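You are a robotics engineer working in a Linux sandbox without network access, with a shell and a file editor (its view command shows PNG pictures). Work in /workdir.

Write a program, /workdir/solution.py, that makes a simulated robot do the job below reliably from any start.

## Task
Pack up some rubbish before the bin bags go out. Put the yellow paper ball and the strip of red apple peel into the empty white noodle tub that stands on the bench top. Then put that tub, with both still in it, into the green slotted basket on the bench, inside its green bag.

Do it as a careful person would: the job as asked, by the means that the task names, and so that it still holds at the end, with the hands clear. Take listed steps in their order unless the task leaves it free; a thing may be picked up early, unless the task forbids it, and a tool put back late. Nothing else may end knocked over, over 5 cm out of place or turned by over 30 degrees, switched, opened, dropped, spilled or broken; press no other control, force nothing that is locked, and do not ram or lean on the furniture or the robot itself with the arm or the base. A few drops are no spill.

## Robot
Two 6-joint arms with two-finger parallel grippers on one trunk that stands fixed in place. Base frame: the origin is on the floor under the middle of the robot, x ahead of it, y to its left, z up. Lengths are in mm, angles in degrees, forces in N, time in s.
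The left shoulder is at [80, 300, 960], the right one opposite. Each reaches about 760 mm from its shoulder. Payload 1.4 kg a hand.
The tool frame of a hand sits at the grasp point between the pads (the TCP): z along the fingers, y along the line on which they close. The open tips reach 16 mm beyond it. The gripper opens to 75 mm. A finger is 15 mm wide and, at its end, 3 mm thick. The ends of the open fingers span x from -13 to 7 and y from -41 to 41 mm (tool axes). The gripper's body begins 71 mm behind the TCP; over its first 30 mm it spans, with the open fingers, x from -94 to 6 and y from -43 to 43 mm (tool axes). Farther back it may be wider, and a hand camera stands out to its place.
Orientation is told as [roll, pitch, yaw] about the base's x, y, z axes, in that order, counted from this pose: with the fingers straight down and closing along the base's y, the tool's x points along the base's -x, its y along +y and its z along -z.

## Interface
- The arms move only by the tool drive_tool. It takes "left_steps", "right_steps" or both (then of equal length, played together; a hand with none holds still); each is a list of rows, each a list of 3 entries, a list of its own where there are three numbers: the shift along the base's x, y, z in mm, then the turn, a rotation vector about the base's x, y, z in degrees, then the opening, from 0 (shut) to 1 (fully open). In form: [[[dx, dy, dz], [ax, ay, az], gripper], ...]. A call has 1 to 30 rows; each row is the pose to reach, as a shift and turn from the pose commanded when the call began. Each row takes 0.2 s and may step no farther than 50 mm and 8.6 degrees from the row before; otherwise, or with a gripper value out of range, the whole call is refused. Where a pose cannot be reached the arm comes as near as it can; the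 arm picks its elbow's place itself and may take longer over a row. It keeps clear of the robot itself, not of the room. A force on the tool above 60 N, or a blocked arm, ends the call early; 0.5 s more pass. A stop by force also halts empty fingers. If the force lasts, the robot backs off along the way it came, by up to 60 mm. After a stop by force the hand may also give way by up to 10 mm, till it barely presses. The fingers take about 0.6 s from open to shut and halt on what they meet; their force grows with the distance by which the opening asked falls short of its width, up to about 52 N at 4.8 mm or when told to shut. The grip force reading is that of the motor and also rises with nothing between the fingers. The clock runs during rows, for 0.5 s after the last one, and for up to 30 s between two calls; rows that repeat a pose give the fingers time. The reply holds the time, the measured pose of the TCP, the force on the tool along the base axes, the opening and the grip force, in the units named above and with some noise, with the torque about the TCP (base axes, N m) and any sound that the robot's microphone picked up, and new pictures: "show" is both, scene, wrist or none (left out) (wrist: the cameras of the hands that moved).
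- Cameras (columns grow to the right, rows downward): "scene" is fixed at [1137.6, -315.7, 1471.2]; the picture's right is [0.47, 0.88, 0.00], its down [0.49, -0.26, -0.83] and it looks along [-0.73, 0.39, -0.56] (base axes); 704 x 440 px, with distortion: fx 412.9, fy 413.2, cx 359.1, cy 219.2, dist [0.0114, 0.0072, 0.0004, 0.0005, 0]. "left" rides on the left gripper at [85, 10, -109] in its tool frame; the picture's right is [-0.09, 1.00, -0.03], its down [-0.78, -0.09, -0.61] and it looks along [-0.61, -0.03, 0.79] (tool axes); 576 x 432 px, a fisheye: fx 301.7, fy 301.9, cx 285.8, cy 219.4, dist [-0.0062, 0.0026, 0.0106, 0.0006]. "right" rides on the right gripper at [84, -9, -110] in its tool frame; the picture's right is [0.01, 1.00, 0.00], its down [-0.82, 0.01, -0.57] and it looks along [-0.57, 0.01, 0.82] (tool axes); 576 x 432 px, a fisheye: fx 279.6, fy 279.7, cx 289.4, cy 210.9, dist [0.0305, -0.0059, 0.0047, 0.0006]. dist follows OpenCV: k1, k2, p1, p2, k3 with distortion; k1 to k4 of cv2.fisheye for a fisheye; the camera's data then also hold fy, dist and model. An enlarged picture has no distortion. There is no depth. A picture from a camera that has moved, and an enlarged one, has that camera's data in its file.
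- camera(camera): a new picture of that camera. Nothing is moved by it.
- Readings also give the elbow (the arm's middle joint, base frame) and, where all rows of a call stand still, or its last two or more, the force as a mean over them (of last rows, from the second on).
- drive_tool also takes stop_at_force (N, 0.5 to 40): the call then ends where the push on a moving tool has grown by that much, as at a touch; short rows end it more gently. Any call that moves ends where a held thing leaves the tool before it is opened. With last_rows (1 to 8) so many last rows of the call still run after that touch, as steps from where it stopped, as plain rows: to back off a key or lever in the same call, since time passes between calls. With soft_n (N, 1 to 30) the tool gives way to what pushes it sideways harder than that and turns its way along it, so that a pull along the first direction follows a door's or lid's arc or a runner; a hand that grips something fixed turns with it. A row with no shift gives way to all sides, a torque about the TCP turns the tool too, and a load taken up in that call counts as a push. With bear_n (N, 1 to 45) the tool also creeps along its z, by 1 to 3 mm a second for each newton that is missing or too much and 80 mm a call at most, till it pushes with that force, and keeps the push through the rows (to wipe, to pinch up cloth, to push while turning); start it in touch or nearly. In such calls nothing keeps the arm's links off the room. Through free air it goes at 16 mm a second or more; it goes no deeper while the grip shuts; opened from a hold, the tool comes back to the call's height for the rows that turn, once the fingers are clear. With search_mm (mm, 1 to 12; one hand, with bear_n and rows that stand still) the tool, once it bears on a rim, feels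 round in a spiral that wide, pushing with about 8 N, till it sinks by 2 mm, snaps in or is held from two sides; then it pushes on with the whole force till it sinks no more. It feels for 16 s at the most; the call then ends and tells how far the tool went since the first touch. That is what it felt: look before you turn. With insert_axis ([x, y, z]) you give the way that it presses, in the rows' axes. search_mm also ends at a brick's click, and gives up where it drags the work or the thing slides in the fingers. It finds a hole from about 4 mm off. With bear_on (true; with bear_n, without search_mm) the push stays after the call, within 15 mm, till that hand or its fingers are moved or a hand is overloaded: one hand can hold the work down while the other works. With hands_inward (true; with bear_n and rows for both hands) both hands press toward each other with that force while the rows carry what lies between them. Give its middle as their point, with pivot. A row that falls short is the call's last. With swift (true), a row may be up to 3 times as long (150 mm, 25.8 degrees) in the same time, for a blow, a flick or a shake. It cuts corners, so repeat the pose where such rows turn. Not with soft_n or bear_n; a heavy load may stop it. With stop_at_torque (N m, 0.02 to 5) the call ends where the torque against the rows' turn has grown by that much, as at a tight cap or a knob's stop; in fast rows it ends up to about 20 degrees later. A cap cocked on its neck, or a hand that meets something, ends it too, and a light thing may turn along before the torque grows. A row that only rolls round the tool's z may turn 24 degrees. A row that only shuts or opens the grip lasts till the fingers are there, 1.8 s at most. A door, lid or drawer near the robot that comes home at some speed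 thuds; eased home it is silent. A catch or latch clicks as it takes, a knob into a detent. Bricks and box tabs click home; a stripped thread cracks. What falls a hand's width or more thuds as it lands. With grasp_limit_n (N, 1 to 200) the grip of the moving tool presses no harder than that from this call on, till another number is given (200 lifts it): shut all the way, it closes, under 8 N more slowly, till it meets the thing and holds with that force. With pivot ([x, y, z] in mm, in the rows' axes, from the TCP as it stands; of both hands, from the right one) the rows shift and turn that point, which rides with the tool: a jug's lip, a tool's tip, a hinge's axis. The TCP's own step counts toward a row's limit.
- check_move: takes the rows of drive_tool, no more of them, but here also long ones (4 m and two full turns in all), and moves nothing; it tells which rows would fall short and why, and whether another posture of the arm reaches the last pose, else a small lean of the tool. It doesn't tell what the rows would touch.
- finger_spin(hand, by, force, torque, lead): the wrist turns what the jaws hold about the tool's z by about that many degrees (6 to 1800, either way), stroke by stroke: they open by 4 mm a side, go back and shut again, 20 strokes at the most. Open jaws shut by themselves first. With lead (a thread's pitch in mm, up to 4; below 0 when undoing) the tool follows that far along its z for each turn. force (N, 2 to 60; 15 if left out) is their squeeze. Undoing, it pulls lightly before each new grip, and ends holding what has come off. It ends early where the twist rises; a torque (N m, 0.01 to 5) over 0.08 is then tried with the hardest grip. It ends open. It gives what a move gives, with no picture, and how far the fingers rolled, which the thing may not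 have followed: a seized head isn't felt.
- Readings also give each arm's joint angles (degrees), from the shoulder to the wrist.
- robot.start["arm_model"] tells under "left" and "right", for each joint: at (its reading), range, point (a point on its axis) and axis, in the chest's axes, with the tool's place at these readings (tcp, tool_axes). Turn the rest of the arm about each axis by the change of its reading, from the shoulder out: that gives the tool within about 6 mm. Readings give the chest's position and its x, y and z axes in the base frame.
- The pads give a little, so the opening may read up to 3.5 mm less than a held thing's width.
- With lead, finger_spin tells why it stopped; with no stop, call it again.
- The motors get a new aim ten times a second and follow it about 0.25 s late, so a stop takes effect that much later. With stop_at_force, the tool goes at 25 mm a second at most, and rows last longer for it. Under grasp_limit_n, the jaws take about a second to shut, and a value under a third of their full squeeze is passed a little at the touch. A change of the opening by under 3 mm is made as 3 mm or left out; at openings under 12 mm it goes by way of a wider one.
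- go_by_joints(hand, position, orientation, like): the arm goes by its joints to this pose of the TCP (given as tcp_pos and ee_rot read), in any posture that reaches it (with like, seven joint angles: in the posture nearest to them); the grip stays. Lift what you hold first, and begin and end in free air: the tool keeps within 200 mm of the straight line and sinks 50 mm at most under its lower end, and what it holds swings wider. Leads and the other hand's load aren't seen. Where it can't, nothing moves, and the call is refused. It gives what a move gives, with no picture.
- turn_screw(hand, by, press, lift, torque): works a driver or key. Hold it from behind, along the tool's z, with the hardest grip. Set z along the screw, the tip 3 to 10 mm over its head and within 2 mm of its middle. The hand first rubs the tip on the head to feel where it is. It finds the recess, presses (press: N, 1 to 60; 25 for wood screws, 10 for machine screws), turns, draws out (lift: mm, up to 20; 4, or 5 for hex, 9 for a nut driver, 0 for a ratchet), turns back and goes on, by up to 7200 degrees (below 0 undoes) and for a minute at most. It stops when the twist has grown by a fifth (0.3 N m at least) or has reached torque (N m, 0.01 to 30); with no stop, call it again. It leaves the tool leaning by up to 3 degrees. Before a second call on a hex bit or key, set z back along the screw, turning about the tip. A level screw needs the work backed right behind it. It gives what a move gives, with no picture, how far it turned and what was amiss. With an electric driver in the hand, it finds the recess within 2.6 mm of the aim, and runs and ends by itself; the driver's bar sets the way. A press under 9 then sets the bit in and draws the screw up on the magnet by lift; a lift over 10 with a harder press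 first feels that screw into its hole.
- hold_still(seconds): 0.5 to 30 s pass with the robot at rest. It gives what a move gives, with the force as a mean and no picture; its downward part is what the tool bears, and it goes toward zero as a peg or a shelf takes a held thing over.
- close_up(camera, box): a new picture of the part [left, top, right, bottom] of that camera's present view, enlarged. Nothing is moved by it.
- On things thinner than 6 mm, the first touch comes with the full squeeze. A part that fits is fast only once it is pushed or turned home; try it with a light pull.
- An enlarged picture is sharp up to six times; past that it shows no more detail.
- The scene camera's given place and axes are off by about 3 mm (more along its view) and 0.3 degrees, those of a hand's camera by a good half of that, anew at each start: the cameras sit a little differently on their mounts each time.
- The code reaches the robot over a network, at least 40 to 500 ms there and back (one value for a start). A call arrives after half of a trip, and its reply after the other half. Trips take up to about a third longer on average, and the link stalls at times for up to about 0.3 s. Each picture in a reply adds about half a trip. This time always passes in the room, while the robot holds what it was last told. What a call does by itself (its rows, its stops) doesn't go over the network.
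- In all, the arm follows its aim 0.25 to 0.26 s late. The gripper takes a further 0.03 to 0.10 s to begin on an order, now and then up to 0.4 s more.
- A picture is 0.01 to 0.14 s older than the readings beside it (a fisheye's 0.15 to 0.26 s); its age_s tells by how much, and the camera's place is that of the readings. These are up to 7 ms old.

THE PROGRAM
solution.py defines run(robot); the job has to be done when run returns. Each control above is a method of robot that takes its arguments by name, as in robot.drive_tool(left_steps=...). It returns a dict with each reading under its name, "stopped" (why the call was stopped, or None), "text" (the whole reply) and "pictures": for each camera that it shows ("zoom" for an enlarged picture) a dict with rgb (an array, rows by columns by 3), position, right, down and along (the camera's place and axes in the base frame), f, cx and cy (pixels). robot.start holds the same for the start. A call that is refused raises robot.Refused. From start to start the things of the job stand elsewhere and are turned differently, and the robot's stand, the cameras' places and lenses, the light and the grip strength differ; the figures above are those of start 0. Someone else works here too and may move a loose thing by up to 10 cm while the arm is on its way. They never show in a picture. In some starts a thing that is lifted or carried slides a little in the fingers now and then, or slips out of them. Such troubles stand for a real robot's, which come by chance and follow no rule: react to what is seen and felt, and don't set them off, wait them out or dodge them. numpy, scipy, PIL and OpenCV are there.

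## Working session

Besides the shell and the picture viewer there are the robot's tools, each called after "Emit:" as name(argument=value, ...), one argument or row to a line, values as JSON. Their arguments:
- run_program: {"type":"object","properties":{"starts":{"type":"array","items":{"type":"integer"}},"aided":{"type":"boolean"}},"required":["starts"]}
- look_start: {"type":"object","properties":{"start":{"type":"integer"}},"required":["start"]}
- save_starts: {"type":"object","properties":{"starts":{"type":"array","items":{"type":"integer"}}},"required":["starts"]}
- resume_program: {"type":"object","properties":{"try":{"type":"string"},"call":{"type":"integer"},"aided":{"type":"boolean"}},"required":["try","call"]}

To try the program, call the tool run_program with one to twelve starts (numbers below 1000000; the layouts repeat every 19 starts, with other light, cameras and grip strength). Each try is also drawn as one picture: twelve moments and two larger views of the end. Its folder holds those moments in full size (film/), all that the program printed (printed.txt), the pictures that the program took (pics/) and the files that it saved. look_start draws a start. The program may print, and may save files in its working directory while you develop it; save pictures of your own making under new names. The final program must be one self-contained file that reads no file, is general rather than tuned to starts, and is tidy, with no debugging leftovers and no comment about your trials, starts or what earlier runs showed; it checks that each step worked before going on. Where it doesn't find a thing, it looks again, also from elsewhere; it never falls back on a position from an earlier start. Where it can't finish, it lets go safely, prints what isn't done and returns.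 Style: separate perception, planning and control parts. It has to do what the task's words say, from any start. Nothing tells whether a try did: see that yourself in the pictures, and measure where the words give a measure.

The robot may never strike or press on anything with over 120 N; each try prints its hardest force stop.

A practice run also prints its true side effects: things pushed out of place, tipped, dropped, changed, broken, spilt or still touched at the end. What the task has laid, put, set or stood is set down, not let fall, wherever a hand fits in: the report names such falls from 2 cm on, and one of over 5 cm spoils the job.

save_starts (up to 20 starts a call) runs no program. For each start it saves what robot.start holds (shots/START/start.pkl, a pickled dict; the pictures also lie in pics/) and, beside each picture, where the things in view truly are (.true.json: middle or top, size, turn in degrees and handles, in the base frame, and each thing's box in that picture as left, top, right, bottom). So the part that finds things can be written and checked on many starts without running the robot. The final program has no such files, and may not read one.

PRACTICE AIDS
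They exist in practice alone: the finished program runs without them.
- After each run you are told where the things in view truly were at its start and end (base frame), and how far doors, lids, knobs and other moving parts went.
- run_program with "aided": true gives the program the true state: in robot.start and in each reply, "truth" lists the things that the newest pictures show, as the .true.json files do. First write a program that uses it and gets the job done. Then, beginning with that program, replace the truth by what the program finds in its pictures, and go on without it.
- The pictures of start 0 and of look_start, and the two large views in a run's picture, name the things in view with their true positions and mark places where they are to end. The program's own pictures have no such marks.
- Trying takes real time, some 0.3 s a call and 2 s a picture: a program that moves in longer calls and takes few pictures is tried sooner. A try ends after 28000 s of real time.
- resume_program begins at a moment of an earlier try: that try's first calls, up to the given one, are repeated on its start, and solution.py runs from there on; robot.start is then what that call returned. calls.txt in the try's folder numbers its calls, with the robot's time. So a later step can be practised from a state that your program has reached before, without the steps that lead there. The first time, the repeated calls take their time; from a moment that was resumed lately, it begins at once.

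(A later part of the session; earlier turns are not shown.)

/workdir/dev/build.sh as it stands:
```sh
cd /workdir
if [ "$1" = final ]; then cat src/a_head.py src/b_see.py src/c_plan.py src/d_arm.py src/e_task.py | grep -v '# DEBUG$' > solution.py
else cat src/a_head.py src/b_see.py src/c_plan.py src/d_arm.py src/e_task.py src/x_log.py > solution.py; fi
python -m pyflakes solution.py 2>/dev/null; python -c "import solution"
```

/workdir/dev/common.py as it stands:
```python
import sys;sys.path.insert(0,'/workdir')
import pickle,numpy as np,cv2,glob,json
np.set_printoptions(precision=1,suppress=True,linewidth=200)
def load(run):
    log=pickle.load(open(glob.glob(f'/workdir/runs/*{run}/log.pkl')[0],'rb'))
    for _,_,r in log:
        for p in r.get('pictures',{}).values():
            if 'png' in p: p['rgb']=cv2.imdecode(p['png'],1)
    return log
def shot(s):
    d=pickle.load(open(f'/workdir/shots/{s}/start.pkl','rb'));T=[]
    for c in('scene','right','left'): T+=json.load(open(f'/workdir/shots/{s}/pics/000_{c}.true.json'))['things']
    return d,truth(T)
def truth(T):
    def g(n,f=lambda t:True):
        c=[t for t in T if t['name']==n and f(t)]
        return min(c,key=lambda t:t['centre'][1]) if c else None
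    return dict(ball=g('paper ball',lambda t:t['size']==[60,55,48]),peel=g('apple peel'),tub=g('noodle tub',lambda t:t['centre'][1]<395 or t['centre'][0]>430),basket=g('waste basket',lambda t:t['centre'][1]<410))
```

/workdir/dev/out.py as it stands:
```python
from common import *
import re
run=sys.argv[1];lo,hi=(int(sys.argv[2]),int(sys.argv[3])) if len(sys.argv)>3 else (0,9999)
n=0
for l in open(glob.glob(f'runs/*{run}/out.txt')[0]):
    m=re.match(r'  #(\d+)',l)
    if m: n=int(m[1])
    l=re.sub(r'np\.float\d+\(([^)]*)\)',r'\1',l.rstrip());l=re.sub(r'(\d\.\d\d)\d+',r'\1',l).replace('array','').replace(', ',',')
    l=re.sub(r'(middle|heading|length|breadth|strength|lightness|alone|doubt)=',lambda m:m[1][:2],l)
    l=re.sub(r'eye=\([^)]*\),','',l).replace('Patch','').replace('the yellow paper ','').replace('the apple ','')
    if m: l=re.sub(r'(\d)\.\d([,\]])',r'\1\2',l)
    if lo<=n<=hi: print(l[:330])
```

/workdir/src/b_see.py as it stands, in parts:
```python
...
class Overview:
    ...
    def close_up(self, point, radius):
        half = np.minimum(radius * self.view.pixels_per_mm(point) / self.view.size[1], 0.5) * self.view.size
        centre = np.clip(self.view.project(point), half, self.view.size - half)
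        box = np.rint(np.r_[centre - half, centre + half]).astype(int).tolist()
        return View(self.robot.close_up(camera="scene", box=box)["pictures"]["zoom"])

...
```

Emit:
run_program(
  starts=[777518,319961,925549,448327,861639,923203,813805,661895,38014,581690,968114,312008],
)

```text
start 777518: the program ran to its end; ended at 163 s after 78 calls; force stops 0; side effects: none; picture: runs/034_start777518/film.png
truly, at the start (base frame, mm): paper ball middle [667.0, -192.0, 784.0], turned -10.0 degrees; noodle tub middle [466.0, 57.0, 803.0], turned -34.0 degrees; apple peel middle [570.0, -241.0, 766.0], turned -175.0 degrees; waste basket middle [543.0, 267.0, 865.0], turned 39.0 degrees; black bin's bag middle [379.0, 515.0, 905.0]; black waste bin middle [376.0, 520.0, 880.0], turned 39.0 degrees; black bin's bag drawstring middle [380.0, 518.0, 929.0]; green basket's bag middle [541.0, 268.0, 899.0]; noodle tub middle [378.0, 512.0, 809.0], turned 79.0 degrees; green basket's bag drawstring middle [544.0, 276.0, 901.0]; waste basket middle [661.0, 518.0, 865.0], turned 39.0 degrees; paper ball middle [742.0, -74.0, 781.0], turned -29.0 degrees; outer folded bag strip middle [682.0, 97.0, 772.0], its own corners [[562.0, 77.0, 760.0], [638.0, -16.0, 760.0], [721.0, 51.0, 761.0], [645.0, 144.0, 761.0]], 37% lying open; bin bag roll middle [698.0, 110.0, 779.0], turned -51.0 degrees; inner folded bag strip middle [698.0, 110.0, 776.0], its own corners [[646.0, 145.0, 760.0], [721.0, 52.0, 761.0], [738.0, 65.0, 761.0], [662.0, 158.0, 761.0]], 15% lying open
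truly, at the end (base frame, mm): paper ball middle [529.0, 266.0, 821.0], turned 12.0 degrees; noodle tub middle [542.0, 267.0, 836.0], turned -13.0 degrees; apple peel middle [522.0, 287.0, 793.0], turned -146.0 degrees; waste basket middle [542.0, 269.0, 865.0], turned 39.0 degrees; black bin's bag drawstring middle [380.0, 518.0, 929.0]; black bin's bag middle [379.0, 515.0, 905.0]; green basket's bag drawstring middle [539.0, 274.0, 912.0]; black waste bin middle [376.0, 520.0, 880.0], turned 39.0 degrees; green basket's bag middle [539.0, 270.0, 885.0]; noodle tub middle [378.0, 512.0, 809.0], turned 79.0 degrees
truly, parts that move: spray bottle trigger turns from 0 (shut) to 20 (open) degrees: -0 at the start, -0 to -0 on the way, -0 at the end
Done.

start 319961: the program ran to its end; ended at 157 s after 78 calls; force stops 0; side effects: none; picture: runs/034_start319961/film.png
truly, at the start (base frame, mm): paper ball middle [624.0, -26.0, 790.0], turned -125.0 degrees; noodle tub middle [447.0, 133.0, 809.0], turned -178.0 degrees; apple peel middle [462.0, -55.0, 772.0], turned -40.0 degrees; waste basket middle [550.0, 353.0, 872.0], turned 42.0 degrees; green basket's bag middle [548.0, 354.0, 905.0]; green basket's bag drawstring middle [550.0, 362.0, 908.0]; black bin's bag middle [372.0, 591.0, 912.0]; black waste bin middle [370.0, 596.0, 886.0], turned 42.0 degrees; black bin's bag drawstring middle [373.0, 594.0, 935.0]; outer folded bag strip middle [698.0, 191.0, 778.0], its own corners [[580.0, 164.0, 767.0], [660.0, 75.0, 767.0], [739.0, 147.0, 767.0], [659.0, 236.0, 767.0]], 37% lying open; bin bag roll middle [713.0, 204.0, 785.0], turned -48.0 degrees; inner folded bag strip middle [713.0, 204.0, 783.0], its own corners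 [[659.0, 236.0, 767.0], [740.0, 147.0, 767.0], [756.0, 162.0, 767.0], [675.0, 251.0, 767.0]], 15% lying open
truly, at the end (base frame, mm): paper ball middle [528.0, 353.0, 822.0], turned -113.0 degrees; noodle tub middle [549.0, 355.0, 836.0], turned -151.0 degrees; apple peel middle [555.0, 356.0, 801.0], turned 99.0 degrees; waste basket middle [550.0, 353.0, 872.0], turned 42.0 degrees; green basket's bag drawstring middle [549.0, 360.0, 917.0]; black bin's bag drawstring middle [373.0, 594.0, 935.0]; green basket's bag middle [548.0, 354.0, 890.0]; black bin's bag middle [372.0, 591.0, 912.0]; black waste bin middle [370.0, 596.0, 886.0], turned 42.0 degrees
truly, parts that move: spray bottle trigger turns from 0 (shut) to 20 (open) degrees: -0 at the start, -0 to -0 on the way, -0 at the end
Done.

start 925549: the program ran to its end; ended at 145 s after 78 calls; force stops 0; side effects: none; picture: runs/034_start925549/film.png
truly, at the start (base frame, mm): paper ball middle [569.0, -157.0, 775.0], turned -133.0 degrees; noodle tub middle [462.0, -33.0, 794.0], turned -42.0 degrees; apple peel middle [600.0, -316.0, 756.0], turned -34.0 degrees; waste basket middle [581.0, 207.0, 856.0], turned 45.0 degrees; black bin's bag middle [392.0, 436.0, 896.0]; black waste bin middle [389.0, 441.0, 871.0], turned 45.0 degrees; black bin's bag drawstring middle [393.0, 439.0, 920.0]; noodle tub middle [391.0, 433.0, 799.0], turned 85.0 degrees; greasy napkin middle [391.0, 432.0, 791.0], turned 169.0 degrees; green basket's bag middle [579.0, 208.0, 890.0]; green basket's bag drawstring middle [581.0, 216.0, 892.0]; waste basket middle [673.0, 468.0, 856.0], turned 45.0 degrees
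truly, at the end (base frame, mm): paper ball middle [582.0, 238.0, 798.0], turned -39.0 degrees; noodle tub middle [581.0, 221.0, 817.0], turned -13.0 degrees; apple peel middle [593.0, 207.0, 783.0], turned 45.0 degrees; waste basket middle [580.0, 219.0, 856.0], turned 45.0 degrees; black bin's bag drawstring middle [393.0, 439.0, 919.0]; black bin's bag middle [392.0, 436.0, 896.0]; black waste bin middle [389.0, 441.0, 871.0], turned 45.0 degrees; noodle tub middle [390.0, 434.0, 798.0], turned 85.0 degrees; greasy napkin middle [390.0, 433.0, 790.0], turned 169.0 degrees; green basket's bag drawstring middle [584.0, 228.0, 898.0]; green basket's bag middle [579.0, 220.0, 876.0]
truly, parts that move: spray bottle trigger turns from 0 (shut) to 20 (open) degrees: -0 at the start, -0 to -0 on the way, -0 at the end
Done.

start 448327: the program ran to its end; ended at 176 s after 88 calls; force stops 0; side effects: none; picture: runs/034_start448327/film.png
truly, at the start (base frame, mm): paper ball middle [523.0, -118.0, 787.0], turned -93.0 degrees; noodle tub middle [428.0, 19.0, 806.0], turned -148.0 degrees; apple peel middle [553.0, -202.0, 768.0], turned -54.0 degrees; waste basket middle [532.0, 303.0, 868.0], turned 40.0 degrees; green basket's bag middle [530.0, 304.0, 902.0]; green basket's bag drawstring middle [533.0, 312.0, 904.0]; black bin's bag middle [365.0, 549.0, 908.0]; black waste bin middle [363.0, 553.0, 883.0], turned 40.0 degrees; black bin's bag drawstring middle [366.0, 551.0, 932.0]; outer folded bag strip middle [673.0, 135.0, 775.0], its own corners [[553.0, 113.0, 763.0], [630.0, 21.0, 763.0], [712.0, 89.0, 764.0], [636.0, 181.0, 764.0]], 37% lying open; bin bag roll middle [689.0, 147.0, 782.0], turned -50.0 degrees;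 inner folded bag strip middle [689.0, 147.0, 779.0], its own corners [[636.0, 182.0, 763.0], [713.0, 89.0, 764.0], [730.0, 103.0, 764.0], [653.0, 195.0, 764.0]], 15% lying open; waste basket middle [647.0, 555.0, 868.0], turned 40.0 degrees; paper ball middle [735.0, -36.0, 783.0], turned -28.0 degrees
truly, at the end (base frame, mm): paper ball middle [234.0, 353.0, 805.0], turned -90.0 degrees; noodle tub middle [242.0, 339.0, 820.0], turned -162.0 degrees; apple peel middle [210.0, 336.0, 782.0], turned 100.0 degrees; waste basket middle [242.0, 342.0, 868.0], turned -142.0 degrees; green basket's bag drawstring middle [248.0, 358.0, 958.0]; green basket's bag middle [248.0, 352.0, 910.0]; black bin's bag drawstring middle [317.0, 591.0, 932.0]; black bin's bag middle [315.0, 589.0, 908.0]; black waste bin middle [314.0, 594.0, 883.0], turned 29.0 degrees
truly, parts that move: spray bottle trigger turns from 0 (shut) to 20 (open) degrees: -0 at the start, -0 to -0 on the way, -0 at the end
Not done: the yellow paper ball wasn't seen in the tub; the apple peel wasn't seen in the tub

start 861639: the program ran to its end; ended at 157 s after 82 calls; force stops 0; side effects: none; picture: runs/034_start861639/film.png
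truly, at the start (base frame, mm): paper ball middle [651.0, -103.0, 789.0], turned 21.0 degrees; noodle tub middle [473.0, 57.0, 808.0], turned 68.0 degrees; apple peel middle [456.0, -62.0, 771.0], turned -52.0 degrees; waste basket middle [563.0, 265.0, 871.0], turned 44.0 degrees; black bin's bag middle [377.0, 496.0, 911.0]; black waste bin middle [374.0, 501.0, 885.0], turned 44.0 degrees; black bin's bag drawstring middle [378.0, 499.0, 934.0]; green basket's bag middle [562.0, 266.0, 904.0]; green basket's bag drawstring middle [564.0, 274.0, 907.0]; waste basket middle [658.0, 525.0, 871.0], turned 44.0 degrees
truly, at the end (base frame, mm): paper ball middle [547.0, 269.0, 810.0], turned 118.0 degrees; noodle tub middle [566.0, 265.0, 827.0], turned 97.0 degrees; apple peel middle [575.0, 253.0, 794.0], turned 74.0 degrees; waste basket middle [563.0, 265.0, 871.0], turned 44.0 degrees; black bin's bag drawstring middle [378.0, 499.0, 934.0]; black bin's bag middle [377.0, 496.0, 911.0]; black waste bin middle [374.0, 501.0, 885.0], turned 44.0 degrees; green basket's bag drawstring middle [567.0, 264.0, 922.0]; green basket's bag middle [561.0, 265.0, 889.0]; noodle tub middle [376.0, 493.0, 814.0], turned 84.0 degrees
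truly, parts that move: spray bottle trigger turns from 0 (shut) to 20 (open) degrees: -0 at the start, -0 to -0 on the way, -0 at the end
Done.

start 923203: the program ran to its end; ended at 154 s after 81 calls; force stops 0; side effects: none; picture: runs/034_start923203/film.png
truly, at the start (base frame, mm): paper ball middle [646.0, -160.0, 791.0], turned -127.0 degrees; noodle tub middle [407.0, 55.0, 810.0], turned -142.0 degrees; apple peel middle [422.0, -84.0, 773.0], turned -147.0 degrees; waste basket middle [471.0, 264.0, 873.0], turned 42.0 degrees; black bin's bag drawstring middle [293.0, 504.0, 936.0]; black bin's bag middle [292.0, 501.0, 913.0]; black waste bin middle [290.0, 506.0, 887.0], turned 42.0 degrees; noodle tub middle [291.0, 498.0, 816.0], turned 83.0 degrees; greasy napkin middle [292.0, 497.0, 807.0], turned 167.0 degrees; green basket's bag drawstring middle [471.0, 273.0, 909.0]; green basket's bag middle [469.0, 265.0, 906.0]; waste basket middle [574.0, 521.0, 873.0], turned 42.0 degrees; paper ball middle [690.0, -65.0, 789.0], turned -25.0 degrees
truly, at the end (base frame, mm): paper ball middle [453.0, 261.0, 832.0], turned -50.0 degrees; noodle tub middle [476.0, 265.0, 846.0], turned -116.0 degrees; apple peel middle [470.0, 279.0, 806.0], turned -44.0 degrees; waste basket middle [471.0, 266.0, 873.0], turned 43.0 degrees; black bin's bag drawstring middle [293.0, 504.0, 936.0]; green basket's bag drawstring middle [471.0, 271.0, 919.0]; black bin's bag middle [292.0, 501.0, 913.0]; green basket's bag middle [468.0, 267.0, 893.0]; black waste bin middle [290.0, 506.0, 887.0], turned 42.0 degrees; waste basket middle [574.0, 521.0, 873.0], turned 42.0 degrees
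truly, parts that move: spray bottle trigger turns from 0 (shut) to 20 (open) degrees: -0 at the start, -0 to -0 on the way, -0 at the end
Done.

start 813805: the program ran to its end; ended at 209 s after 99 calls; force stops 0; side effects: none; picture: runs/034_start813805/film.png
truly, at the start (base frame, mm): paper ball middle [644.0, -186.0, 776.0], turned 74.0 degrees; noodle tub middle [466.0, -79.0, 795.0], turned 40.0 degrees; apple peel middle [517.0, -205.0, 757.0], turned -115.0 degrees; waste basket middle [512.0, 257.0, 857.0], turned 40.0 degrees; black bin's bag middle [343.0, 502.0, 898.0]; black waste bin middle [340.0, 506.0, 872.0], turned 40.0 degrees; green basket's bag middle [510.0, 258.0, 891.0]; black bin's bag drawstring middle [344.0, 504.0, 921.0]; green basket's bag drawstring middle [513.0, 266.0, 893.0]; waste basket middle [625.0, 510.0, 857.0], turned 40.0 degrees; paper ball middle [718.0, -80.0, 776.0], turned -27.0 degrees; outer folded bag strip middle [654.0, 90.0, 764.0], its own corners [[535.0, 67.0, 752.0], [612.0, -24.0, 752.0], [694.0, 45.0, 753.0], [616.0, 136.0, 753.0]], 37% lying open; bin bag roll middle [670.0, 103.0, 771.0], turned -50.0 degrees; inner folded bag strip middle [670.0, 103.0, 768.0], its own corners [[617.0, 137.0, 753.0], [694.0, 45.0, 753.0], [711.0, 59.0, 753.0], [633.0, 150.0, 753.0]], 15% lying open
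truly, at the end (base frame, mm): paper ball middle [528.0, 245.0, 792.0], turned -120.0 degrees; noodle tub middle [512.0, 257.0, 818.0], turned 74.0 degrees; apple peel middle [495.0, 233.0, 774.0], turned 152.0 degrees; waste basket middle [512.0, 257.0, 857.0], turned 41.0 degrees; black bin's bag drawstring middle [344.0, 504.0, 921.0]; black bin's bag middle [343.0, 502.0, 898.0]; green basket's bag drawstring middle [512.0, 268.0, 896.0]; black waste bin middle [340.0, 506.0, 872.0], turned 40.0 degrees; green basket's bag middle [511.0, 258.0, 878.0]
truly, parts that move: spray bottle trigger turns from 0 (shut) to 20 (open) degrees: -0 at the start, -0 to -0 on the way, -0 at the end
Setback: the right arm was stopped in row 9 (right hand): the held thing left the tool; the commanded pose is now the measured one.
Done.

start 661895: the program ran to its end; ended at 156 s after 84 calls; force stops 0; side effects: none; picture: runs/034_start661895/film.png
truly, at the start (base frame, mm): paper ball middle [670.0, -35.0, 786.0], turned -107.0 degrees; noodle tub middle [497.0, 118.0, 805.0], turned -40.0 degrees; apple peel middle [415.0, 48.0, 768.0], turned -147.0 degrees; waste basket middle [540.0, 350.0, 868.0], turned 42.0 degrees; green basket's bag middle [539.0, 351.0, 901.0]; green basket's bag drawstring middle [541.0, 359.0, 904.0]; black bin's bag middle [365.0, 590.0, 908.0]; black waste bin middle [362.0, 594.0, 882.0], turned 42.0 degrees; black bin's bag drawstring middle [366.0, 593.0, 931.0]; outer folded bag strip middle [688.0, 187.0, 774.0], its own corners [[569.0, 161.0, 763.0], [648.0, 71.0, 763.0], [728.0, 143.0, 763.0], [648.0, 232.0, 763.0]], 37% lying open; bin bag roll middle [703.0, 200.0, 781.0], turned -48.0 degrees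; inner folded bag strip middle [702.0, 200.0, 779.0], its own corners [[649.0, 233.0, 763.0], [729.0, 143.0, 763.0], [745.0, 157.0, 763.0], [665.0, 247.0, 763.0]], 15% lying open
truly, at the end (base frame, mm): paper ball middle [530.0, 337.0, 829.0], turned -51.0 degrees; noodle tub middle [540.0, 343.0, 842.0], turned 5.0 degrees; apple peel middle [575.0, 348.0, 804.0], turned -57.0 degrees; waste basket middle [540.0, 350.0, 868.0], turned 42.0 degrees; green basket's bag drawstring middle [536.0, 350.0, 916.0]; green basket's bag middle [536.0, 351.0, 887.0]; black bin's bag drawstring middle [366.0, 593.0, 931.0]; black bin's bag middle [365.0, 590.0, 908.0]; black waste bin middle [362.0, 594.0, 882.0], turned 42.0 degrees
truly, parts that move: spray bottle trigger turns from 0 (shut) to 20 (open) degrees: -0 at the start, -0 to -0 on the way, -0 at the end
Done.

start 38014: the program ran to its end; ended at 179 s after 96 calls; force stops 0; side effects: none; picture: runs/034_start38014/film.png
truly, at the start (base frame, mm): paper ball middle [700.0, -309.0, 783.0], turned 127.0 degrees; noodle tub middle [619.0, -183.0, 802.0], turned 116.0 degrees; apple peel middle [523.0, -237.0, 764.0], turned -68.0 degrees; waste basket middle [595.0, 167.0, 864.0], turned 42.0 degrees; black bin's bag middle [417.0, 405.0, 904.0]; black waste bin middle [415.0, 409.0, 879.0], turned 42.0 degrees; black bin's bag drawstring middle [418.0, 408.0, 928.0]; noodle tub middle [416.0, 402.0, 807.0], turned 82.0 degrees; green basket's bag middle [593.0, 167.0, 898.0]; green basket's bag drawstring middle [596.0, 176.0, 900.0]; waste basket middle [700.0, 423.0, 864.0], turned 42.0 degrees; outer folded bag strip middle [744.0, 4.0, 771.0], its own corners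 [[625.0, -23.0, 759.0], [705.0, -111.0, 759.0], [785.0, -40.0, 760.0], [704.0, 49.0, 760.0]], 37% lying open; bin bag roll middle [758.0, 18.0, 778.0], turned -48.0 degrees; inner folded bag strip middle [758.0, 18.0, 775.0], its own corners [[704.0, 50.0, 760.0], [785.0, -39.0, 760.0], [801.0, -25.0, 760.0], [720.0, 64.0, 760.0]], 15% lying open
truly, at the end (base frame, mm): paper ball middle [570.0, 170.0, 818.0], turned 166.0 degrees; noodle tub middle [590.0, 173.0, 830.0], turned 140.0 degrees; apple peel middle [575.0, 195.0, 789.0], turned 15.0 degrees; waste basket middle [593.0, 172.0, 864.0], turned 43.0 degrees; black bin's bag drawstring middle [418.0, 408.0, 928.0]; black bin's bag middle [417.0, 405.0, 904.0]; black waste bin middle [415.0, 409.0, 879.0], turned 42.0 degrees; noodle tub middle [415.0, 403.0, 806.0], turned 82.0 degrees; green basket's bag drawstring middle [591.0, 180.0, 910.0]; green basket's bag middle [591.0, 173.0, 883.0]
truly, parts that move: spray bottle trigger turns from 0 (shut) to 20 (open) degrees: -0 at the start, -0 to -0 on the way, -0 at the end
Done.

start 581690: the program ran to its end; ended at 157 s after 80 calls; force stops 0; side effects: none; picture: runs/034_start581690/film.png
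truly, at the start (base frame, mm): paper ball middle [574.0, -15.0, 789.0], turned 139.0 degrees; noodle tub middle [403.0, 118.0, 807.0], turned -176.0 degrees; apple peel middle [469.0, 5.0, 770.0], turned -69.0 degrees; waste basket middle [510.0, 340.0, 870.0], turned 42.0 degrees; green basket's bag middle [509.0, 341.0, 903.0]; green basket's bag drawstring middle [511.0, 350.0, 905.0]; black bin's bag middle [334.0, 580.0, 910.0]; black waste bin middle [332.0, 584.0, 885.0], turned 42.0 degrees; black bin's bag drawstring middle [335.0, 583.0, 934.0]; outer folded bag strip middle [658.0, 177.0, 777.0], its own corners [[539.0, 151.0, 765.0], [619.0, 62.0, 765.0], [698.0, 133.0, 765.0], [618.0, 222.0, 765.0]], 37% lying open; bin bag roll middle [673.0, 190.0, 784.0], turned -48.0 degrees; inner folded bag strip middle [672.0, 190.0, 781.0], its own corners [[619.0, 223.0, 765.0], [699.0, 134.0, 765.0], [715.0, 148.0, 766.0], [635.0, 237.0, 766.0]], 15% lying open; waste basket middle [617.0, 596.0, 870.0], turned 42.0 degrees
truly, at the end (base frame, mm): paper ball middle [492.0, 347.0, 817.0], turned -96.0 degrees; noodle tub middle [508.0, 337.0, 835.0], turned -137.0 degrees; apple peel middle [534.0, 337.0, 795.0], turned 97.0 degrees; waste basket middle [509.0, 341.0, 870.0], turned 42.0 degrees; green basket's bag drawstring middle [502.0, 341.0, 921.0]; green basket's bag middle [505.0, 341.0, 889.0]; black bin's bag drawstring middle [335.0, 583.0, 934.0]; black bin's bag middle [334.0, 580.0, 910.0]; black waste bin middle [332.0, 584.0, 885.0], turned 42.0 degrees
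truly, parts that move: spray bottle trigger turns from 0 (shut) to 20 (open) degrees: -0 at the start, -0 to -0 on the way, -0 at the end
Done.

start 968114: the program ran to its end; ended at 143 s after 80 calls; force stops 0; side effects: none; picture: runs/034_start968114/film.png
truly, at the start (base frame, mm): paper ball middle [639.0, -25.0, 775.0], turned 34.0 degrees; noodle tub middle [484.0, -17.0, 794.0], turned 58.0 degrees; apple peel middle [598.0, -210.0, 757.0], turned -144.0 degrees; waste basket middle [528.0, 300.0, 857.0], turned 49.0 degrees; black bin's bag middle [322.0, 514.0, 897.0]; black waste bin middle [319.0, 518.0, 871.0], turned 49.0 degrees; green basket's bag middle [526.0, 300.0, 890.0]; black bin's bag drawstring middle [322.0, 517.0, 920.0]; green basket's bag drawstring middle [527.0, 309.0, 893.0]; noodle tub middle [322.0, 510.0, 800.0], turned 90.0 degrees; waste basket middle [599.0, 568.0, 857.0], turned 49.0 degrees; outer folded bag strip middle [696.0, 158.0, 763.0], its own corners [[581.0, 116.0, 752.0], [673.0, 38.0, 752.0], [742.0, 119.0, 752.0], [651.0, 197.0, 752.0]], 37% lying open; bin bag roll middle [709.0, 173.0, 770.0], turned -41.0 degrees; inner folded bag strip middle [709.0, 173.0, 768.0], its own corners [[651.0, 198.0, 752.0], [743.0, 120.0, 752.0], [757.0, 136.0, 753.0], [665.0, 214.0, 753.0]], 15% lying open
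truly, at the end (base frame, mm): paper ball middle [520.0, 297.0, 801.0], turned 144.0 degrees; noodle tub middle [532.0, 298.0, 816.0], turned 107.0 degrees; apple peel middle [555.0, 298.0, 781.0], turned -152.0 degrees; waste basket middle [528.0, 299.0, 857.0], turned 49.0 degrees; black bin's bag drawstring middle [322.0, 517.0, 920.0]; black bin's bag middle [322.0, 514.0, 897.0]; green basket's bag drawstring middle [531.0, 303.0, 904.0]; black waste bin middle [319.0, 518.0, 871.0], turned 49.0 degrees; green basket's bag middle [527.0, 299.0, 876.0]; noodle tub middle [322.0, 510.0, 800.0], turned 90.0 degrees
truly, parts that move: spray bottle trigger turns from 0 (shut) to 20 (open) degrees: -0 at the start, -0 to -0 on the way, -0 at the end
Done.

start 312008: the program ran to its end; ended at 142 s after 81 calls; force stops 0; side effects: none; picture: runs/034_start312008/film.png
truly, at the start (base frame, mm): paper ball middle [639.0, -202.0, 790.0], turned -146.0 degrees; noodle tub middle [444.0, 0.0, 809.0], turned 67.0 degrees; apple peel middle [526.0, -125.0, 772.0], turned 153.0 degrees; waste basket middle [501.0, 271.0, 872.0], turned 47.0 degrees; green basket's bag middle [499.0, 271.0, 905.0]; green basket's bag drawstring middle [501.0, 280.0, 905.0]; black bin's bag middle [304.0, 493.0, 912.0]; black waste bin middle [301.0, 498.0, 886.0], turned 47.0 degrees; black bin's bag drawstring middle [305.0, 496.0, 935.0]; outer folded bag strip middle [662.0, 121.0, 778.0], its own corners [[546.0, 85.0, 767.0], [634.0, 3.0, 767.0], [707.0, 81.0, 767.0], [619.0, 163.0, 767.0]], 37% lying open; bin bag roll middle [676.0, 136.0, 785.0], turned -43.0 degrees; waste basket middle [584.0, 535.0, 872.0], turned 47.0 degrees; inner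 folded bag strip middle [676.0, 136.0, 783.0], its own corners [[620.0, 163.0, 767.0], [707.0, 82.0, 767.0], [722.0, 97.0, 767.0], [634.0, 179.0, 767.0]], 15% lying open; paper ball middle [745.0, -40.0, 788.0], turned -21.0 degrees
truly, at the end (base frame, mm): paper ball middle [488.0, 251.0, 833.0], turned -105.0 degrees; noodle tub middle [505.0, 265.0, 844.0], turned 101.0 degrees; apple peel middle [476.0, 269.0, 803.0], turned -126.0 degrees; waste basket middle [501.0, 271.0, 872.0], turned 47.0 degrees; black bin's bag drawstring middle [305.0, 496.0, 935.0]; black bin's bag middle [304.0, 493.0, 912.0]; green basket's bag drawstring middle [501.0, 268.0, 920.0]; black waste bin middle [301.0, 498.0, 886.0], turned 47.0 degrees; green basket's bag middle [497.0, 270.0, 891.0]
truly, parts that move: spray bottle trigger turns from 0 (shut) to 20 (open) degrees: -0 at the start, -0 to -0 on the way, -0 at the end
Done.
```

View /workdir/runs/034_start448327/film.png

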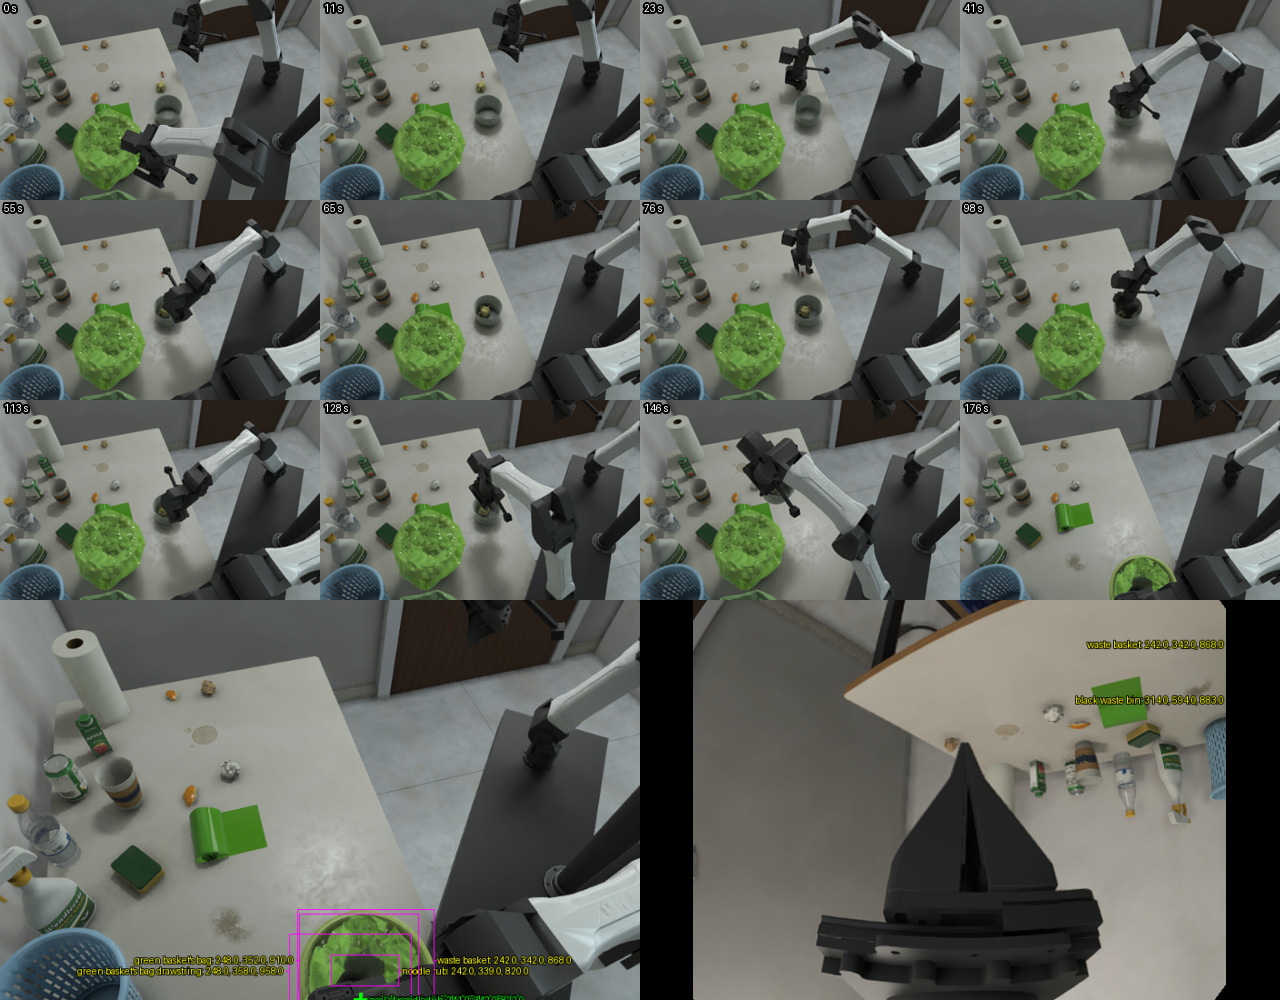

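```bash
cd /workdir
ls runs/034_start448327 runs/034_start448327/pics | tail -50 | tr '\n' ' '; tail -28 runs/034_start448327/calls.txt | tr '\n' ';'
```

```text
039_zoom.json 039_zoom.png 040_zoom.json 040_zoom.png 041_zoom.json 041_zoom.png 042_zoom.json 042_zoom.png 043_zoom.json 043_zoom.png 044_zoom.json 044_zoom.png 045_zoom.json 045_zoom.png 048_scene.json 048_scene.png 049_zoom.json 049_zoom.png 051_right.json 051_right.png 054_right.json 054_right.png 060_right.json 060_right.png 066_right.json 066_right.png 068_right.json 068_right.png 080_right.json 080_right.png 083_scene.json 083_scene.png 084_zoom.json 084_zoom.png 085_zoom.json 085_zoom.png 088_left.json 088_left.png 090_left.json 090_left.png 096_left.json 096_left.png 100_left.json 100_left.png 101_zoom.json 101_zoom.png 102_zoom.json 102_zoom.png 109_left.json 109_left.png 61 106.0 s drive_tool;62 108.3 s drive_tool;63 113.5 s drive_tool;64 113.8 s camera;65 120.0 s drive_tool;66 120.3 s camera;67 121.5 s close_up;68 122.3 s close_up;69 127.9 s drive_tool;70 128.3 s camera;71 131.2 s drive_tool;72 131.5 s camera;73 133.7 s drive_tool;74 135.1 s drive_tool;75 138.8 s drive_tool;76 140.6 s drive_tool;77 140.8 s camera;78 145.9 s drive_tool;79 149.6 s drive_tool;80 150.0 s camera;81 150.9 s close_up;82 151.6 s close_up;83 157.8 s drive_tool;84 159.4 s drive_tool;85 163.2 s drive_tool;86 168.5 s drive_tool;87 168.8 s camera;88 175.4 s drive_tool;
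```

```bash
cd /workdir; python - <<'X'
import cv2,numpy as np,glob
d='runs/034_start448327/'
fs=[d+'pics/'+n for n in('100_left.png','102_zoom.png','109_left.png')]+[sorted(glob.glob(d+'film/*'))[-1]]
print(sorted(glob.glob(d+'film/*'))[-4:])
ims=[]
for f in fs:
    im=cv2.imread(f);s=min(640/im.shape[1],440/im.shape[0]);im=cv2.resize(im,None,fx=s,fy=s)
    ims.append(np.pad((255*(im/255.)**0.7).astype(np.uint8),((0,440-im.shape[0]),(0,640-im.shape[1]),(0,0))))
cv2.imwrite('view/a.png',np.vstack([np.hstack(ims[:2]),np.hstack(ims[2:])]))
X
sh dev/build.sh
```

```text
['runs/034_start448327/film/08_113s.png', 'runs/034_start448327/film/09_128s.png', 'runs/034_start448327/film/10_146s.png', 'runs/034_start448327/film/11_176s.png']
```

View /workdir/view/a.png

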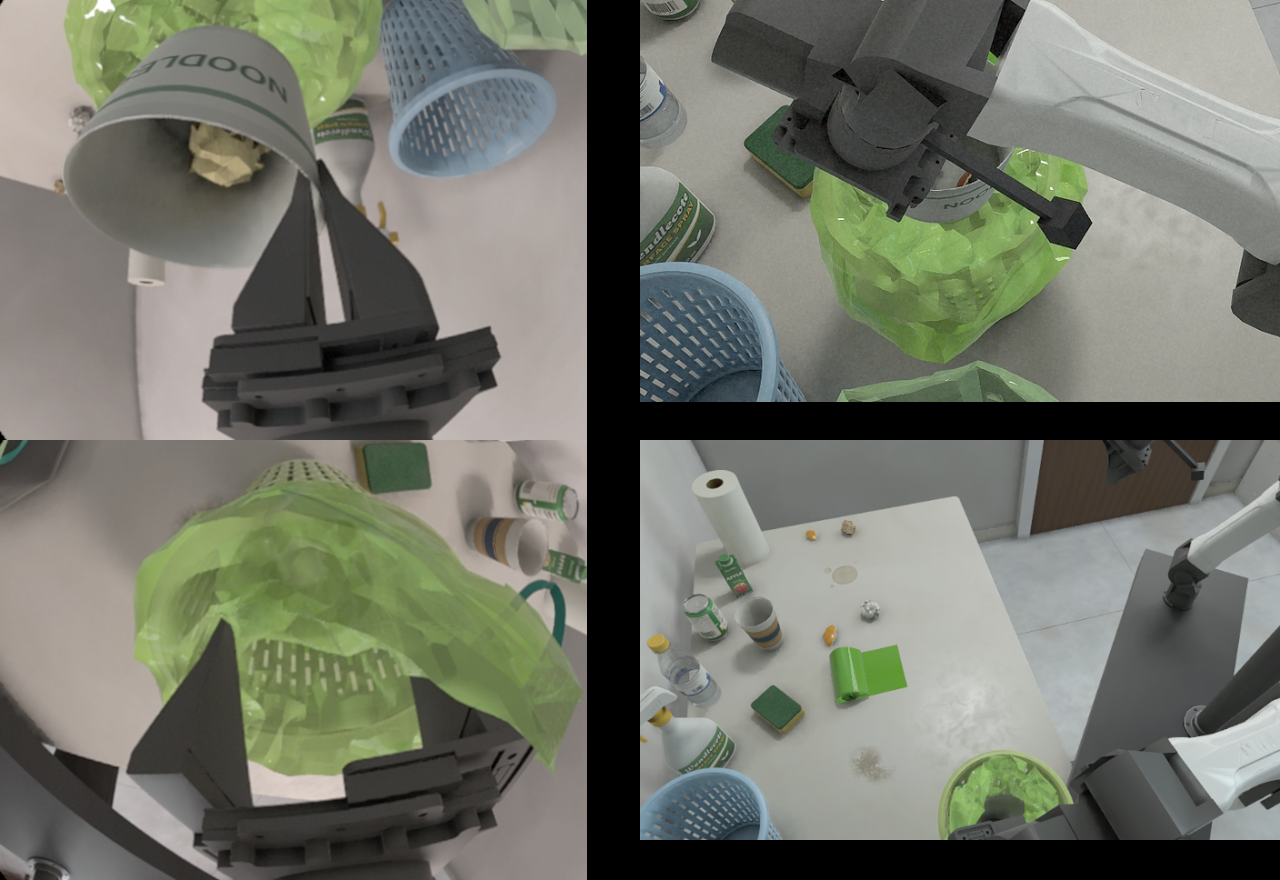

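Emit:
run_program(
  starts=[448327],
  aided=true,
)

```text
start 448327: the program ran to its end; ended at 182 s after 90 calls; force stops 0; side effects: none; picture: runs/035_start448327/film.png
truly, at the start (base frame, mm): paper ball middle [523.0, -118.0, 787.0], turned -93.0 degrees; noodle tub middle [428.0, 19.0, 806.0], turned -148.0 degrees; apple peel middle [553.0, -202.0, 768.0], turned -54.0 degrees; waste basket middle [532.0, 303.0, 868.0], turned 40.0 degrees; green basket's bag middle [530.0, 304.0, 902.0]; green basket's bag drawstring middle [533.0, 312.0, 904.0]; black bin's bag middle [365.0, 549.0, 908.0]; black waste bin middle [363.0, 553.0, 883.0], turned 40.0 degrees; black bin's bag drawstring middle [366.0, 551.0, 932.0]; outer folded bag strip middle [673.0, 135.0, 775.0], its own corners [[553.0, 113.0, 763.0], [630.0, 21.0, 763.0], [712.0, 89.0, 764.0], [636.0, 181.0, 764.0]], 37% lying open; bin bag roll middle [689.0, 147.0, 782.0], turned -50.0 degrees; inner folded bag strip middle [689.0, 147.0, 779.0], its own corners [[636.0, 182.0, 763.0], [713.0, 89.0, 764.0], [730.0, 103.0, 764.0], [653.0, 195.0, 764.0]], 15% lying open; waste basket middle [647.0, 555.0, 868.0], turned 40.0 degrees; paper ball middle [735.0, -36.0, 783.0], turned -28.0 degrees
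truly, at the end (base frame, mm): paper ball middle [504.0, 303.0, 843.0], turned 101.0 degrees; noodle tub middle [524.0, 304.0, 859.0], turned -52.0 degrees; apple peel middle [513.0, 324.0, 813.0], turned -174.0 degrees; waste basket middle [529.0, 305.0, 868.0], turned 40.0 degrees; black bin's bag drawstring middle [366.0, 551.0, 932.0]; black bin's bag middle [365.0, 549.0, 908.0]; black waste bin middle [363.0, 553.0, 883.0], turned 40.0 degrees; green basket's bag drawstring middle [525.0, 315.0, 911.0]; green basket's bag middle [529.0, 306.0, 890.0]
truly, parts that move: spray bottle trigger turns from 0 (shut) to 20 (open) degrees: -0 at the start, -0 to -0 on the way, -0 at the end
```

```bash
cd /workdir; python dev/out.py 035_start448327 68 95 | cut -c1-150; cat > solution.py <<'X'
def run(robot):
    r = robot.start
    print({k: r[k] for k in r if k.startswith("left_")})
    robot.camera(camera="left")
    robot.close_up(camera="scene", box=[60, 130, 470, 420])
X
```

```text
  #69 t126.5 l n22 d[175,-418,-172] p[374,50,949] r[6,-19,-47] F[3,-2,2] w45.2 g0.1
sight left [428.2   2.  773.9] [-0.8  4.8 57.1] 0.87
   foot [425.5  16.9 769.7] skew [4.8 0.8 0. ]
  #71 t129.8 l n8 d[-0,-74,-66] p[376,-22,886] r[3,-23,-46] F[2,-1,0] w45.2 g0.1
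sight left [414.   13.4 776.6] [-0.5 -2.3 57.3] 0.74
   shift [-12.2  -6.9   6.8]
  #73 t132.4 l n4 d[2,-3,-24] p[378,-28,862] r[4,-22,-46] F[0,0,1] w45.2 g0.0
  #74 t133.9 l n3 d[-0,-2,-7] p[378,-28,854] r[3,-23,-46] F[0,-0,1] w45.2 g0.0
grasp lag [-1.3  0.1 -0.7] 1.85e-08
  #75 t137.6 l n2 d[0,0,0] p[378,-28,852] r[4,-23,-46] F[-0,2,1] w3.7 g20.8
  #76 t139.6 l n6 d[4,-2,52] p[379,-27,890] r[3,-22,-46] F[-1,1,-3] w3.7 g20.4
held [ 27.6 -39.5  45.7] [-25.4  26.6 -12.8] 0.8
  #78 t145.9 l n22 d[156,158,250] p[538,129,1140] r[-45,-27,36] F[4,-0,1] w3.7 g20.9
  #79 t151.0 l n21 d[0,147,-43] p[537,276,1109] r[-34,3,65] F[-2,0,-2] w3.7 g20.9
held [-13.7 -53.6 -25.9] [18.1 36.6  1.7] 0.83
basket [525.8 310.2 768.8] [524.  319.2 769. ] [0. 0. 0.]
end [ -9.9  -1.9 132.8  52.4   4.2 -12.4] 91.39
  #83 t158.1 l n20 d[-7,-2,14] p[529,274,1123] r[-24,-27,58] F[-8,2,-6] w3.7 g20.8
  #84 t162.8 l n19 d[25,11,-177] p[557,283,951] r[-11,-7,55] F[6,0,3] w3.7 g20.7
end lag [ 1.5 -1.   1.3]
  #85 t164.2 l n2 d[0,0,0] p[557,283,951] r[-11,-7,55] F[0,-1,1] w13.6 g0.1
  #86 t167.9 l n14 d[-27,-12,193] p[528,274,1131] r[-25,-28,59] F[-6,2,-7] w13.6 g0.0
  #87 t174.8 l n30 d[27,-6,-81] p[554,268,1060] r[22,7,-93] F[-4,1,-1] w75.1 g0.1
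bag 0.45 0.95
in basket [-6.4 19.3 32.6] [15.6 -6.5 54.7] 0.71
areas 2506.18 42.86 10.71
  #89 t181.8 l n27 d[-353,200,60] p[202,467,1117] r[-0,-35,49] F[1,0,3] w75.1 g0.1
Done.
```

Emit:
resume_program(
  try="034_start448327",
  call=84,
  aided=true,
)

```text
start 448327: the program ran to its end; ended at 160 s after 2 calls; force stops 0; side effects: noodle tub is still touched; bench basket bag is still touched; picture: runs/036_start448327/film.png
truly, at the start (base frame, mm): paper ball middle [523.0, -118.0, 787.0], turned -93.0 degrees; noodle tub middle [428.0, 19.0, 806.0], turned -148.0 degrees; apple peel middle [553.0, -202.0, 768.0], turned -54.0 degrees; waste basket middle [532.0, 303.0, 868.0], turned 40.0 degrees; green basket's bag middle [530.0, 304.0, 902.0]; green basket's bag drawstring middle [533.0, 312.0, 904.0]; black bin's bag middle [365.0, 549.0, 908.0]; black waste bin middle [363.0, 553.0, 883.0], turned 40.0 degrees; black bin's bag drawstring middle [366.0, 551.0, 932.0]; outer folded bag strip middle [673.0, 135.0, 775.0], its own corners [[553.0, 113.0, 763.0], [630.0, 21.0, 763.0], [712.0, 89.0, 764.0], [636.0, 181.0, 764.0]], 37% lying open; bin bag roll middle [689.0, 147.0, 782.0], turned -50.0 degrees; inner folded bag strip middle [689.0, 147.0, 779.0], its own corners [[636.0, 182.0, 763.0], [713.0, 89.0, 764.0], [730.0, 103.0, 764.0], [653.0, 195.0, 764.0]], 15% lying open; waste basket middle [647.0, 555.0, 868.0], turned 40.0 degrees; paper ball middle [735.0, -36.0, 783.0], turned -28.0 degrees
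truly, at the end (base frame, mm): paper ball middle [539.0, 314.0, 831.0], turned -92.0 degrees; noodle tub middle [520.0, 304.0, 845.0], turned -107.0 degrees; waste basket middle [531.0, 303.0, 868.0], turned 40.0 degrees; green basket's bag drawstring middle [522.0, 321.0, 934.0]; green basket's bag middle [531.0, 305.0, 885.0]; black bin's bag middle [365.0, 549.0, 908.0]; waste basket middle [647.0, 555.0, 868.0], turned 40.0 degrees; black waste bin middle [363.0, 553.0, 883.0], turned 40.0 degrees; black bin's bag drawstring middle [366.0, 551.0, 932.0]; bin bag roll middle [689.0, 147.0, 782.0], turned -50.0 degrees; inner folded bag strip middle [689.0, 147.0, 779.0], its own corners [[636.0, 182.0, 763.0], [713.0, 89.0, 764.0], [730.0, 103.0, 764.0], [653.0, 195.0, 764.0]], 15% lying open; outer folded bag strip middle [673.0, 135.0, 775.0], its own corners [[553.0, 113.0, 763.0], [630.0, 21.0, 763.0], [712.0, 89.0, 764.0], [636.0, 181.0, 764.0]], 37% lying open; sponge middle [776.0, 282.0, 779.0]; spray bottle middle [831.0, 432.0, 898.0], turned -93.0 degrees; spray bottle trigger middle [833.0, 469.0, 988.0], turned to -0.0 degrees (shut 0.0, open 20.0); orange peel middle [788.0, 65.0, 770.0], turned 117.0 degrees
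truly, parts that move: spray bottle trigger turns from 0 (shut) to 20 (open) degrees: -0 at the start, -0 to -0 on the way, -0 at the end
{'left_tcp_pos': [511.2, 353.0, 904.5], 'left_ee_rot': [8.0, -20.3, 5.3], 'left_wrist_force': [3.1, -0.1, 1.3], 'left_mean force': [2.36, -0.34, 1.67], 'left_wrist_torque': [0.1, 0.06, -0.04], 'left_gripper_width': 13.9, 'left_grip_force': 0.1, 'left_joint angles': [-3.7, 33.0, 0.0, 79.4, 47.5, 98.5, 1.5], 'left_elbow': [223.1, 311.2, 1182.2]}
```

Emit:
resume_program(
  try="034_start448327",
  call=85,
  aided=true,
)

```text
start 448327: the program ran to its end; ended at 164 s after 2 calls; force stops 0; side effects: bench basket was pushed out of place; bench basket bag is still touched; picture: runs/037_start448327/film.png
truly, at the start (base frame, mm): paper ball middle [523.0, -118.0, 787.0], turned -93.0 degrees; noodle tub middle [428.0, 19.0, 806.0], turned -148.0 degrees; apple peel middle [553.0, -202.0, 768.0], turned -54.0 degrees; waste basket middle [532.0, 303.0, 868.0], turned 40.0 degrees; green basket's bag middle [530.0, 304.0, 902.0]; green basket's bag drawstring middle [533.0, 312.0, 904.0]; black bin's bag middle [365.0, 549.0, 908.0]; black waste bin middle [363.0, 553.0, 883.0], turned 40.0 degrees; black bin's bag drawstring middle [366.0, 551.0, 932.0]; outer folded bag strip middle [673.0, 135.0, 775.0], its own corners [[553.0, 113.0, 763.0], [630.0, 21.0, 763.0], [712.0, 89.0, 764.0], [636.0, 181.0, 764.0]], 37% lying open; bin bag roll middle [689.0, 147.0, 782.0], turned -50.0 degrees; inner folded bag strip middle [689.0, 147.0, 779.0], its own corners [[636.0, 182.0, 763.0], [713.0, 89.0, 764.0], [730.0, 103.0, 764.0], [653.0, 195.0, 764.0]], 15% lying open; waste basket middle [647.0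, 555.0, 868.0], turned 40.0 degrees; paper ball middle [735.0, -36.0, 783.0], turned -28.0 degrees
truly, at the end (base frame, mm): paper ball middle [486.0, 370.0, 888.0], turned -75.0 degrees; noodle tub middle [472.0, 373.0, 910.0], turned -114.0 degrees; apple peel middle [455.0, 355.0, 867.0], turned 172.0 degrees; waste basket middle [470.0, 372.0, 931.0], turned 35.0 degrees; green basket's bag drawstring middle [479.0, 358.0, 1028.0]; green basket's bag middle [475.0, 357.0, 995.0]; black bin's bag drawstring middle [365.0, 552.0, 931.0]; black bin's bag middle [364.0, 549.0, 908.0]; black waste bin middle [362.0, 554.0, 883.0], turned 40.0 degrees; waste basket middle [647.0, 555.0, 868.0], turned 40.0 degrees; noodle tub middle [363.0, 548.0, 810.0], turned 80.0 degrees; spray bottle trigger middle [833.0, 469.0, 988.0], turned to -0.0 degrees (shut 0.0, open 20.0); spray bottle middle [831.0, 432.0, 898.0], turned -93.0 degrees; bin bag roll middle [689.0, 147.0, 782.0], turned -50.0 degrees; inner folded bag strip middle [689.0, 147.0, 779.0], its own corners [[636.0, 182.0, 763.0], [713.0, 89.0, 764.0], [730.0, 103.0, 764.0], [653.0, 195.0, 764.0]], 15% lying open; outer folded bag strip middle [673.0, 135.0, 775.0], its own corners [[553.0, 113.0, 763.0], [630.0, 21.0, 763.0], [712.0, 89.0, 764.0], [636.0, 181.0, 764.0]], 37% lying open
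truly, parts that move: spray bottle trigger turns from 0 (shut) to 20 (open) degrees: -0 at the start, -0 to -0 on the way, -0 at the end
{'left_tcp_pos': [493.1, 361.4, 1099.4], 'left_ee_rot': [-5.5, -28.8, 13.2], 'left_wrist_force': [-4.8, -0.7, -8.0], 'left_wrist_torque': [0.0, -0.11, -0.06], 'left_gripper_width': 13.9, 'left_grip_force': 0.0, 'left_joint angles': [-9.8, 29.5, 0.0, 40.4, 81.1, 86.1, 2.9], 'left_elbow': [208.0, 325.8, 1190.2]}
```

```bash
cd /workdir; cat > dev/two.py <<'X'
import cv2,numpy as np,glob,sys
fs=[f for a in sys.argv[1:] for f in sorted(glob.glob(a))]
ims=[];W,H=(640,440) if len(fs)<=4 else (460,330)
for f in fs:
    im=cv2.imread(f);s=min(W/im.shape[1],H/im.shape[0]);im=cv2.resize(im,None,fx=s,fy=s,interpolation=cv2.INTER_AREA)
    im=np.pad((255*(im/255.)**0.7).astype(np.uint8),((0,H-im.shape[0]),(0,W-im.shape[1]),(0,0)));cv2.putText(im,f[5:8]+' '+f.split('/')[-1],(4,14),0,0.5,(0,0,255),1);ims.append(im)
c=2 if len(ims)<=4 else 3 if len(ims)<=9 else 4
while len(ims)%c: ims.append(0*ims[0])
cv2.imwrite('view/a.png',np.vstack([np.hstack(ims[i:i+c]) for i in range(0,len(ims),c)]))
X
ls runs/036*/pics runs/037*/pics; python dev/two.py 'runs/036*/pics/*.png' 'runs/037*/pics/*.png'
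```

```text
runs/036_start448327/pics:
107_left.json
107_left.png
108_zoom.json
108_zoom.png

runs/037_start448327/pics:
109_left.json
109_left.png
110_zoom.json
110_zoom.png
```

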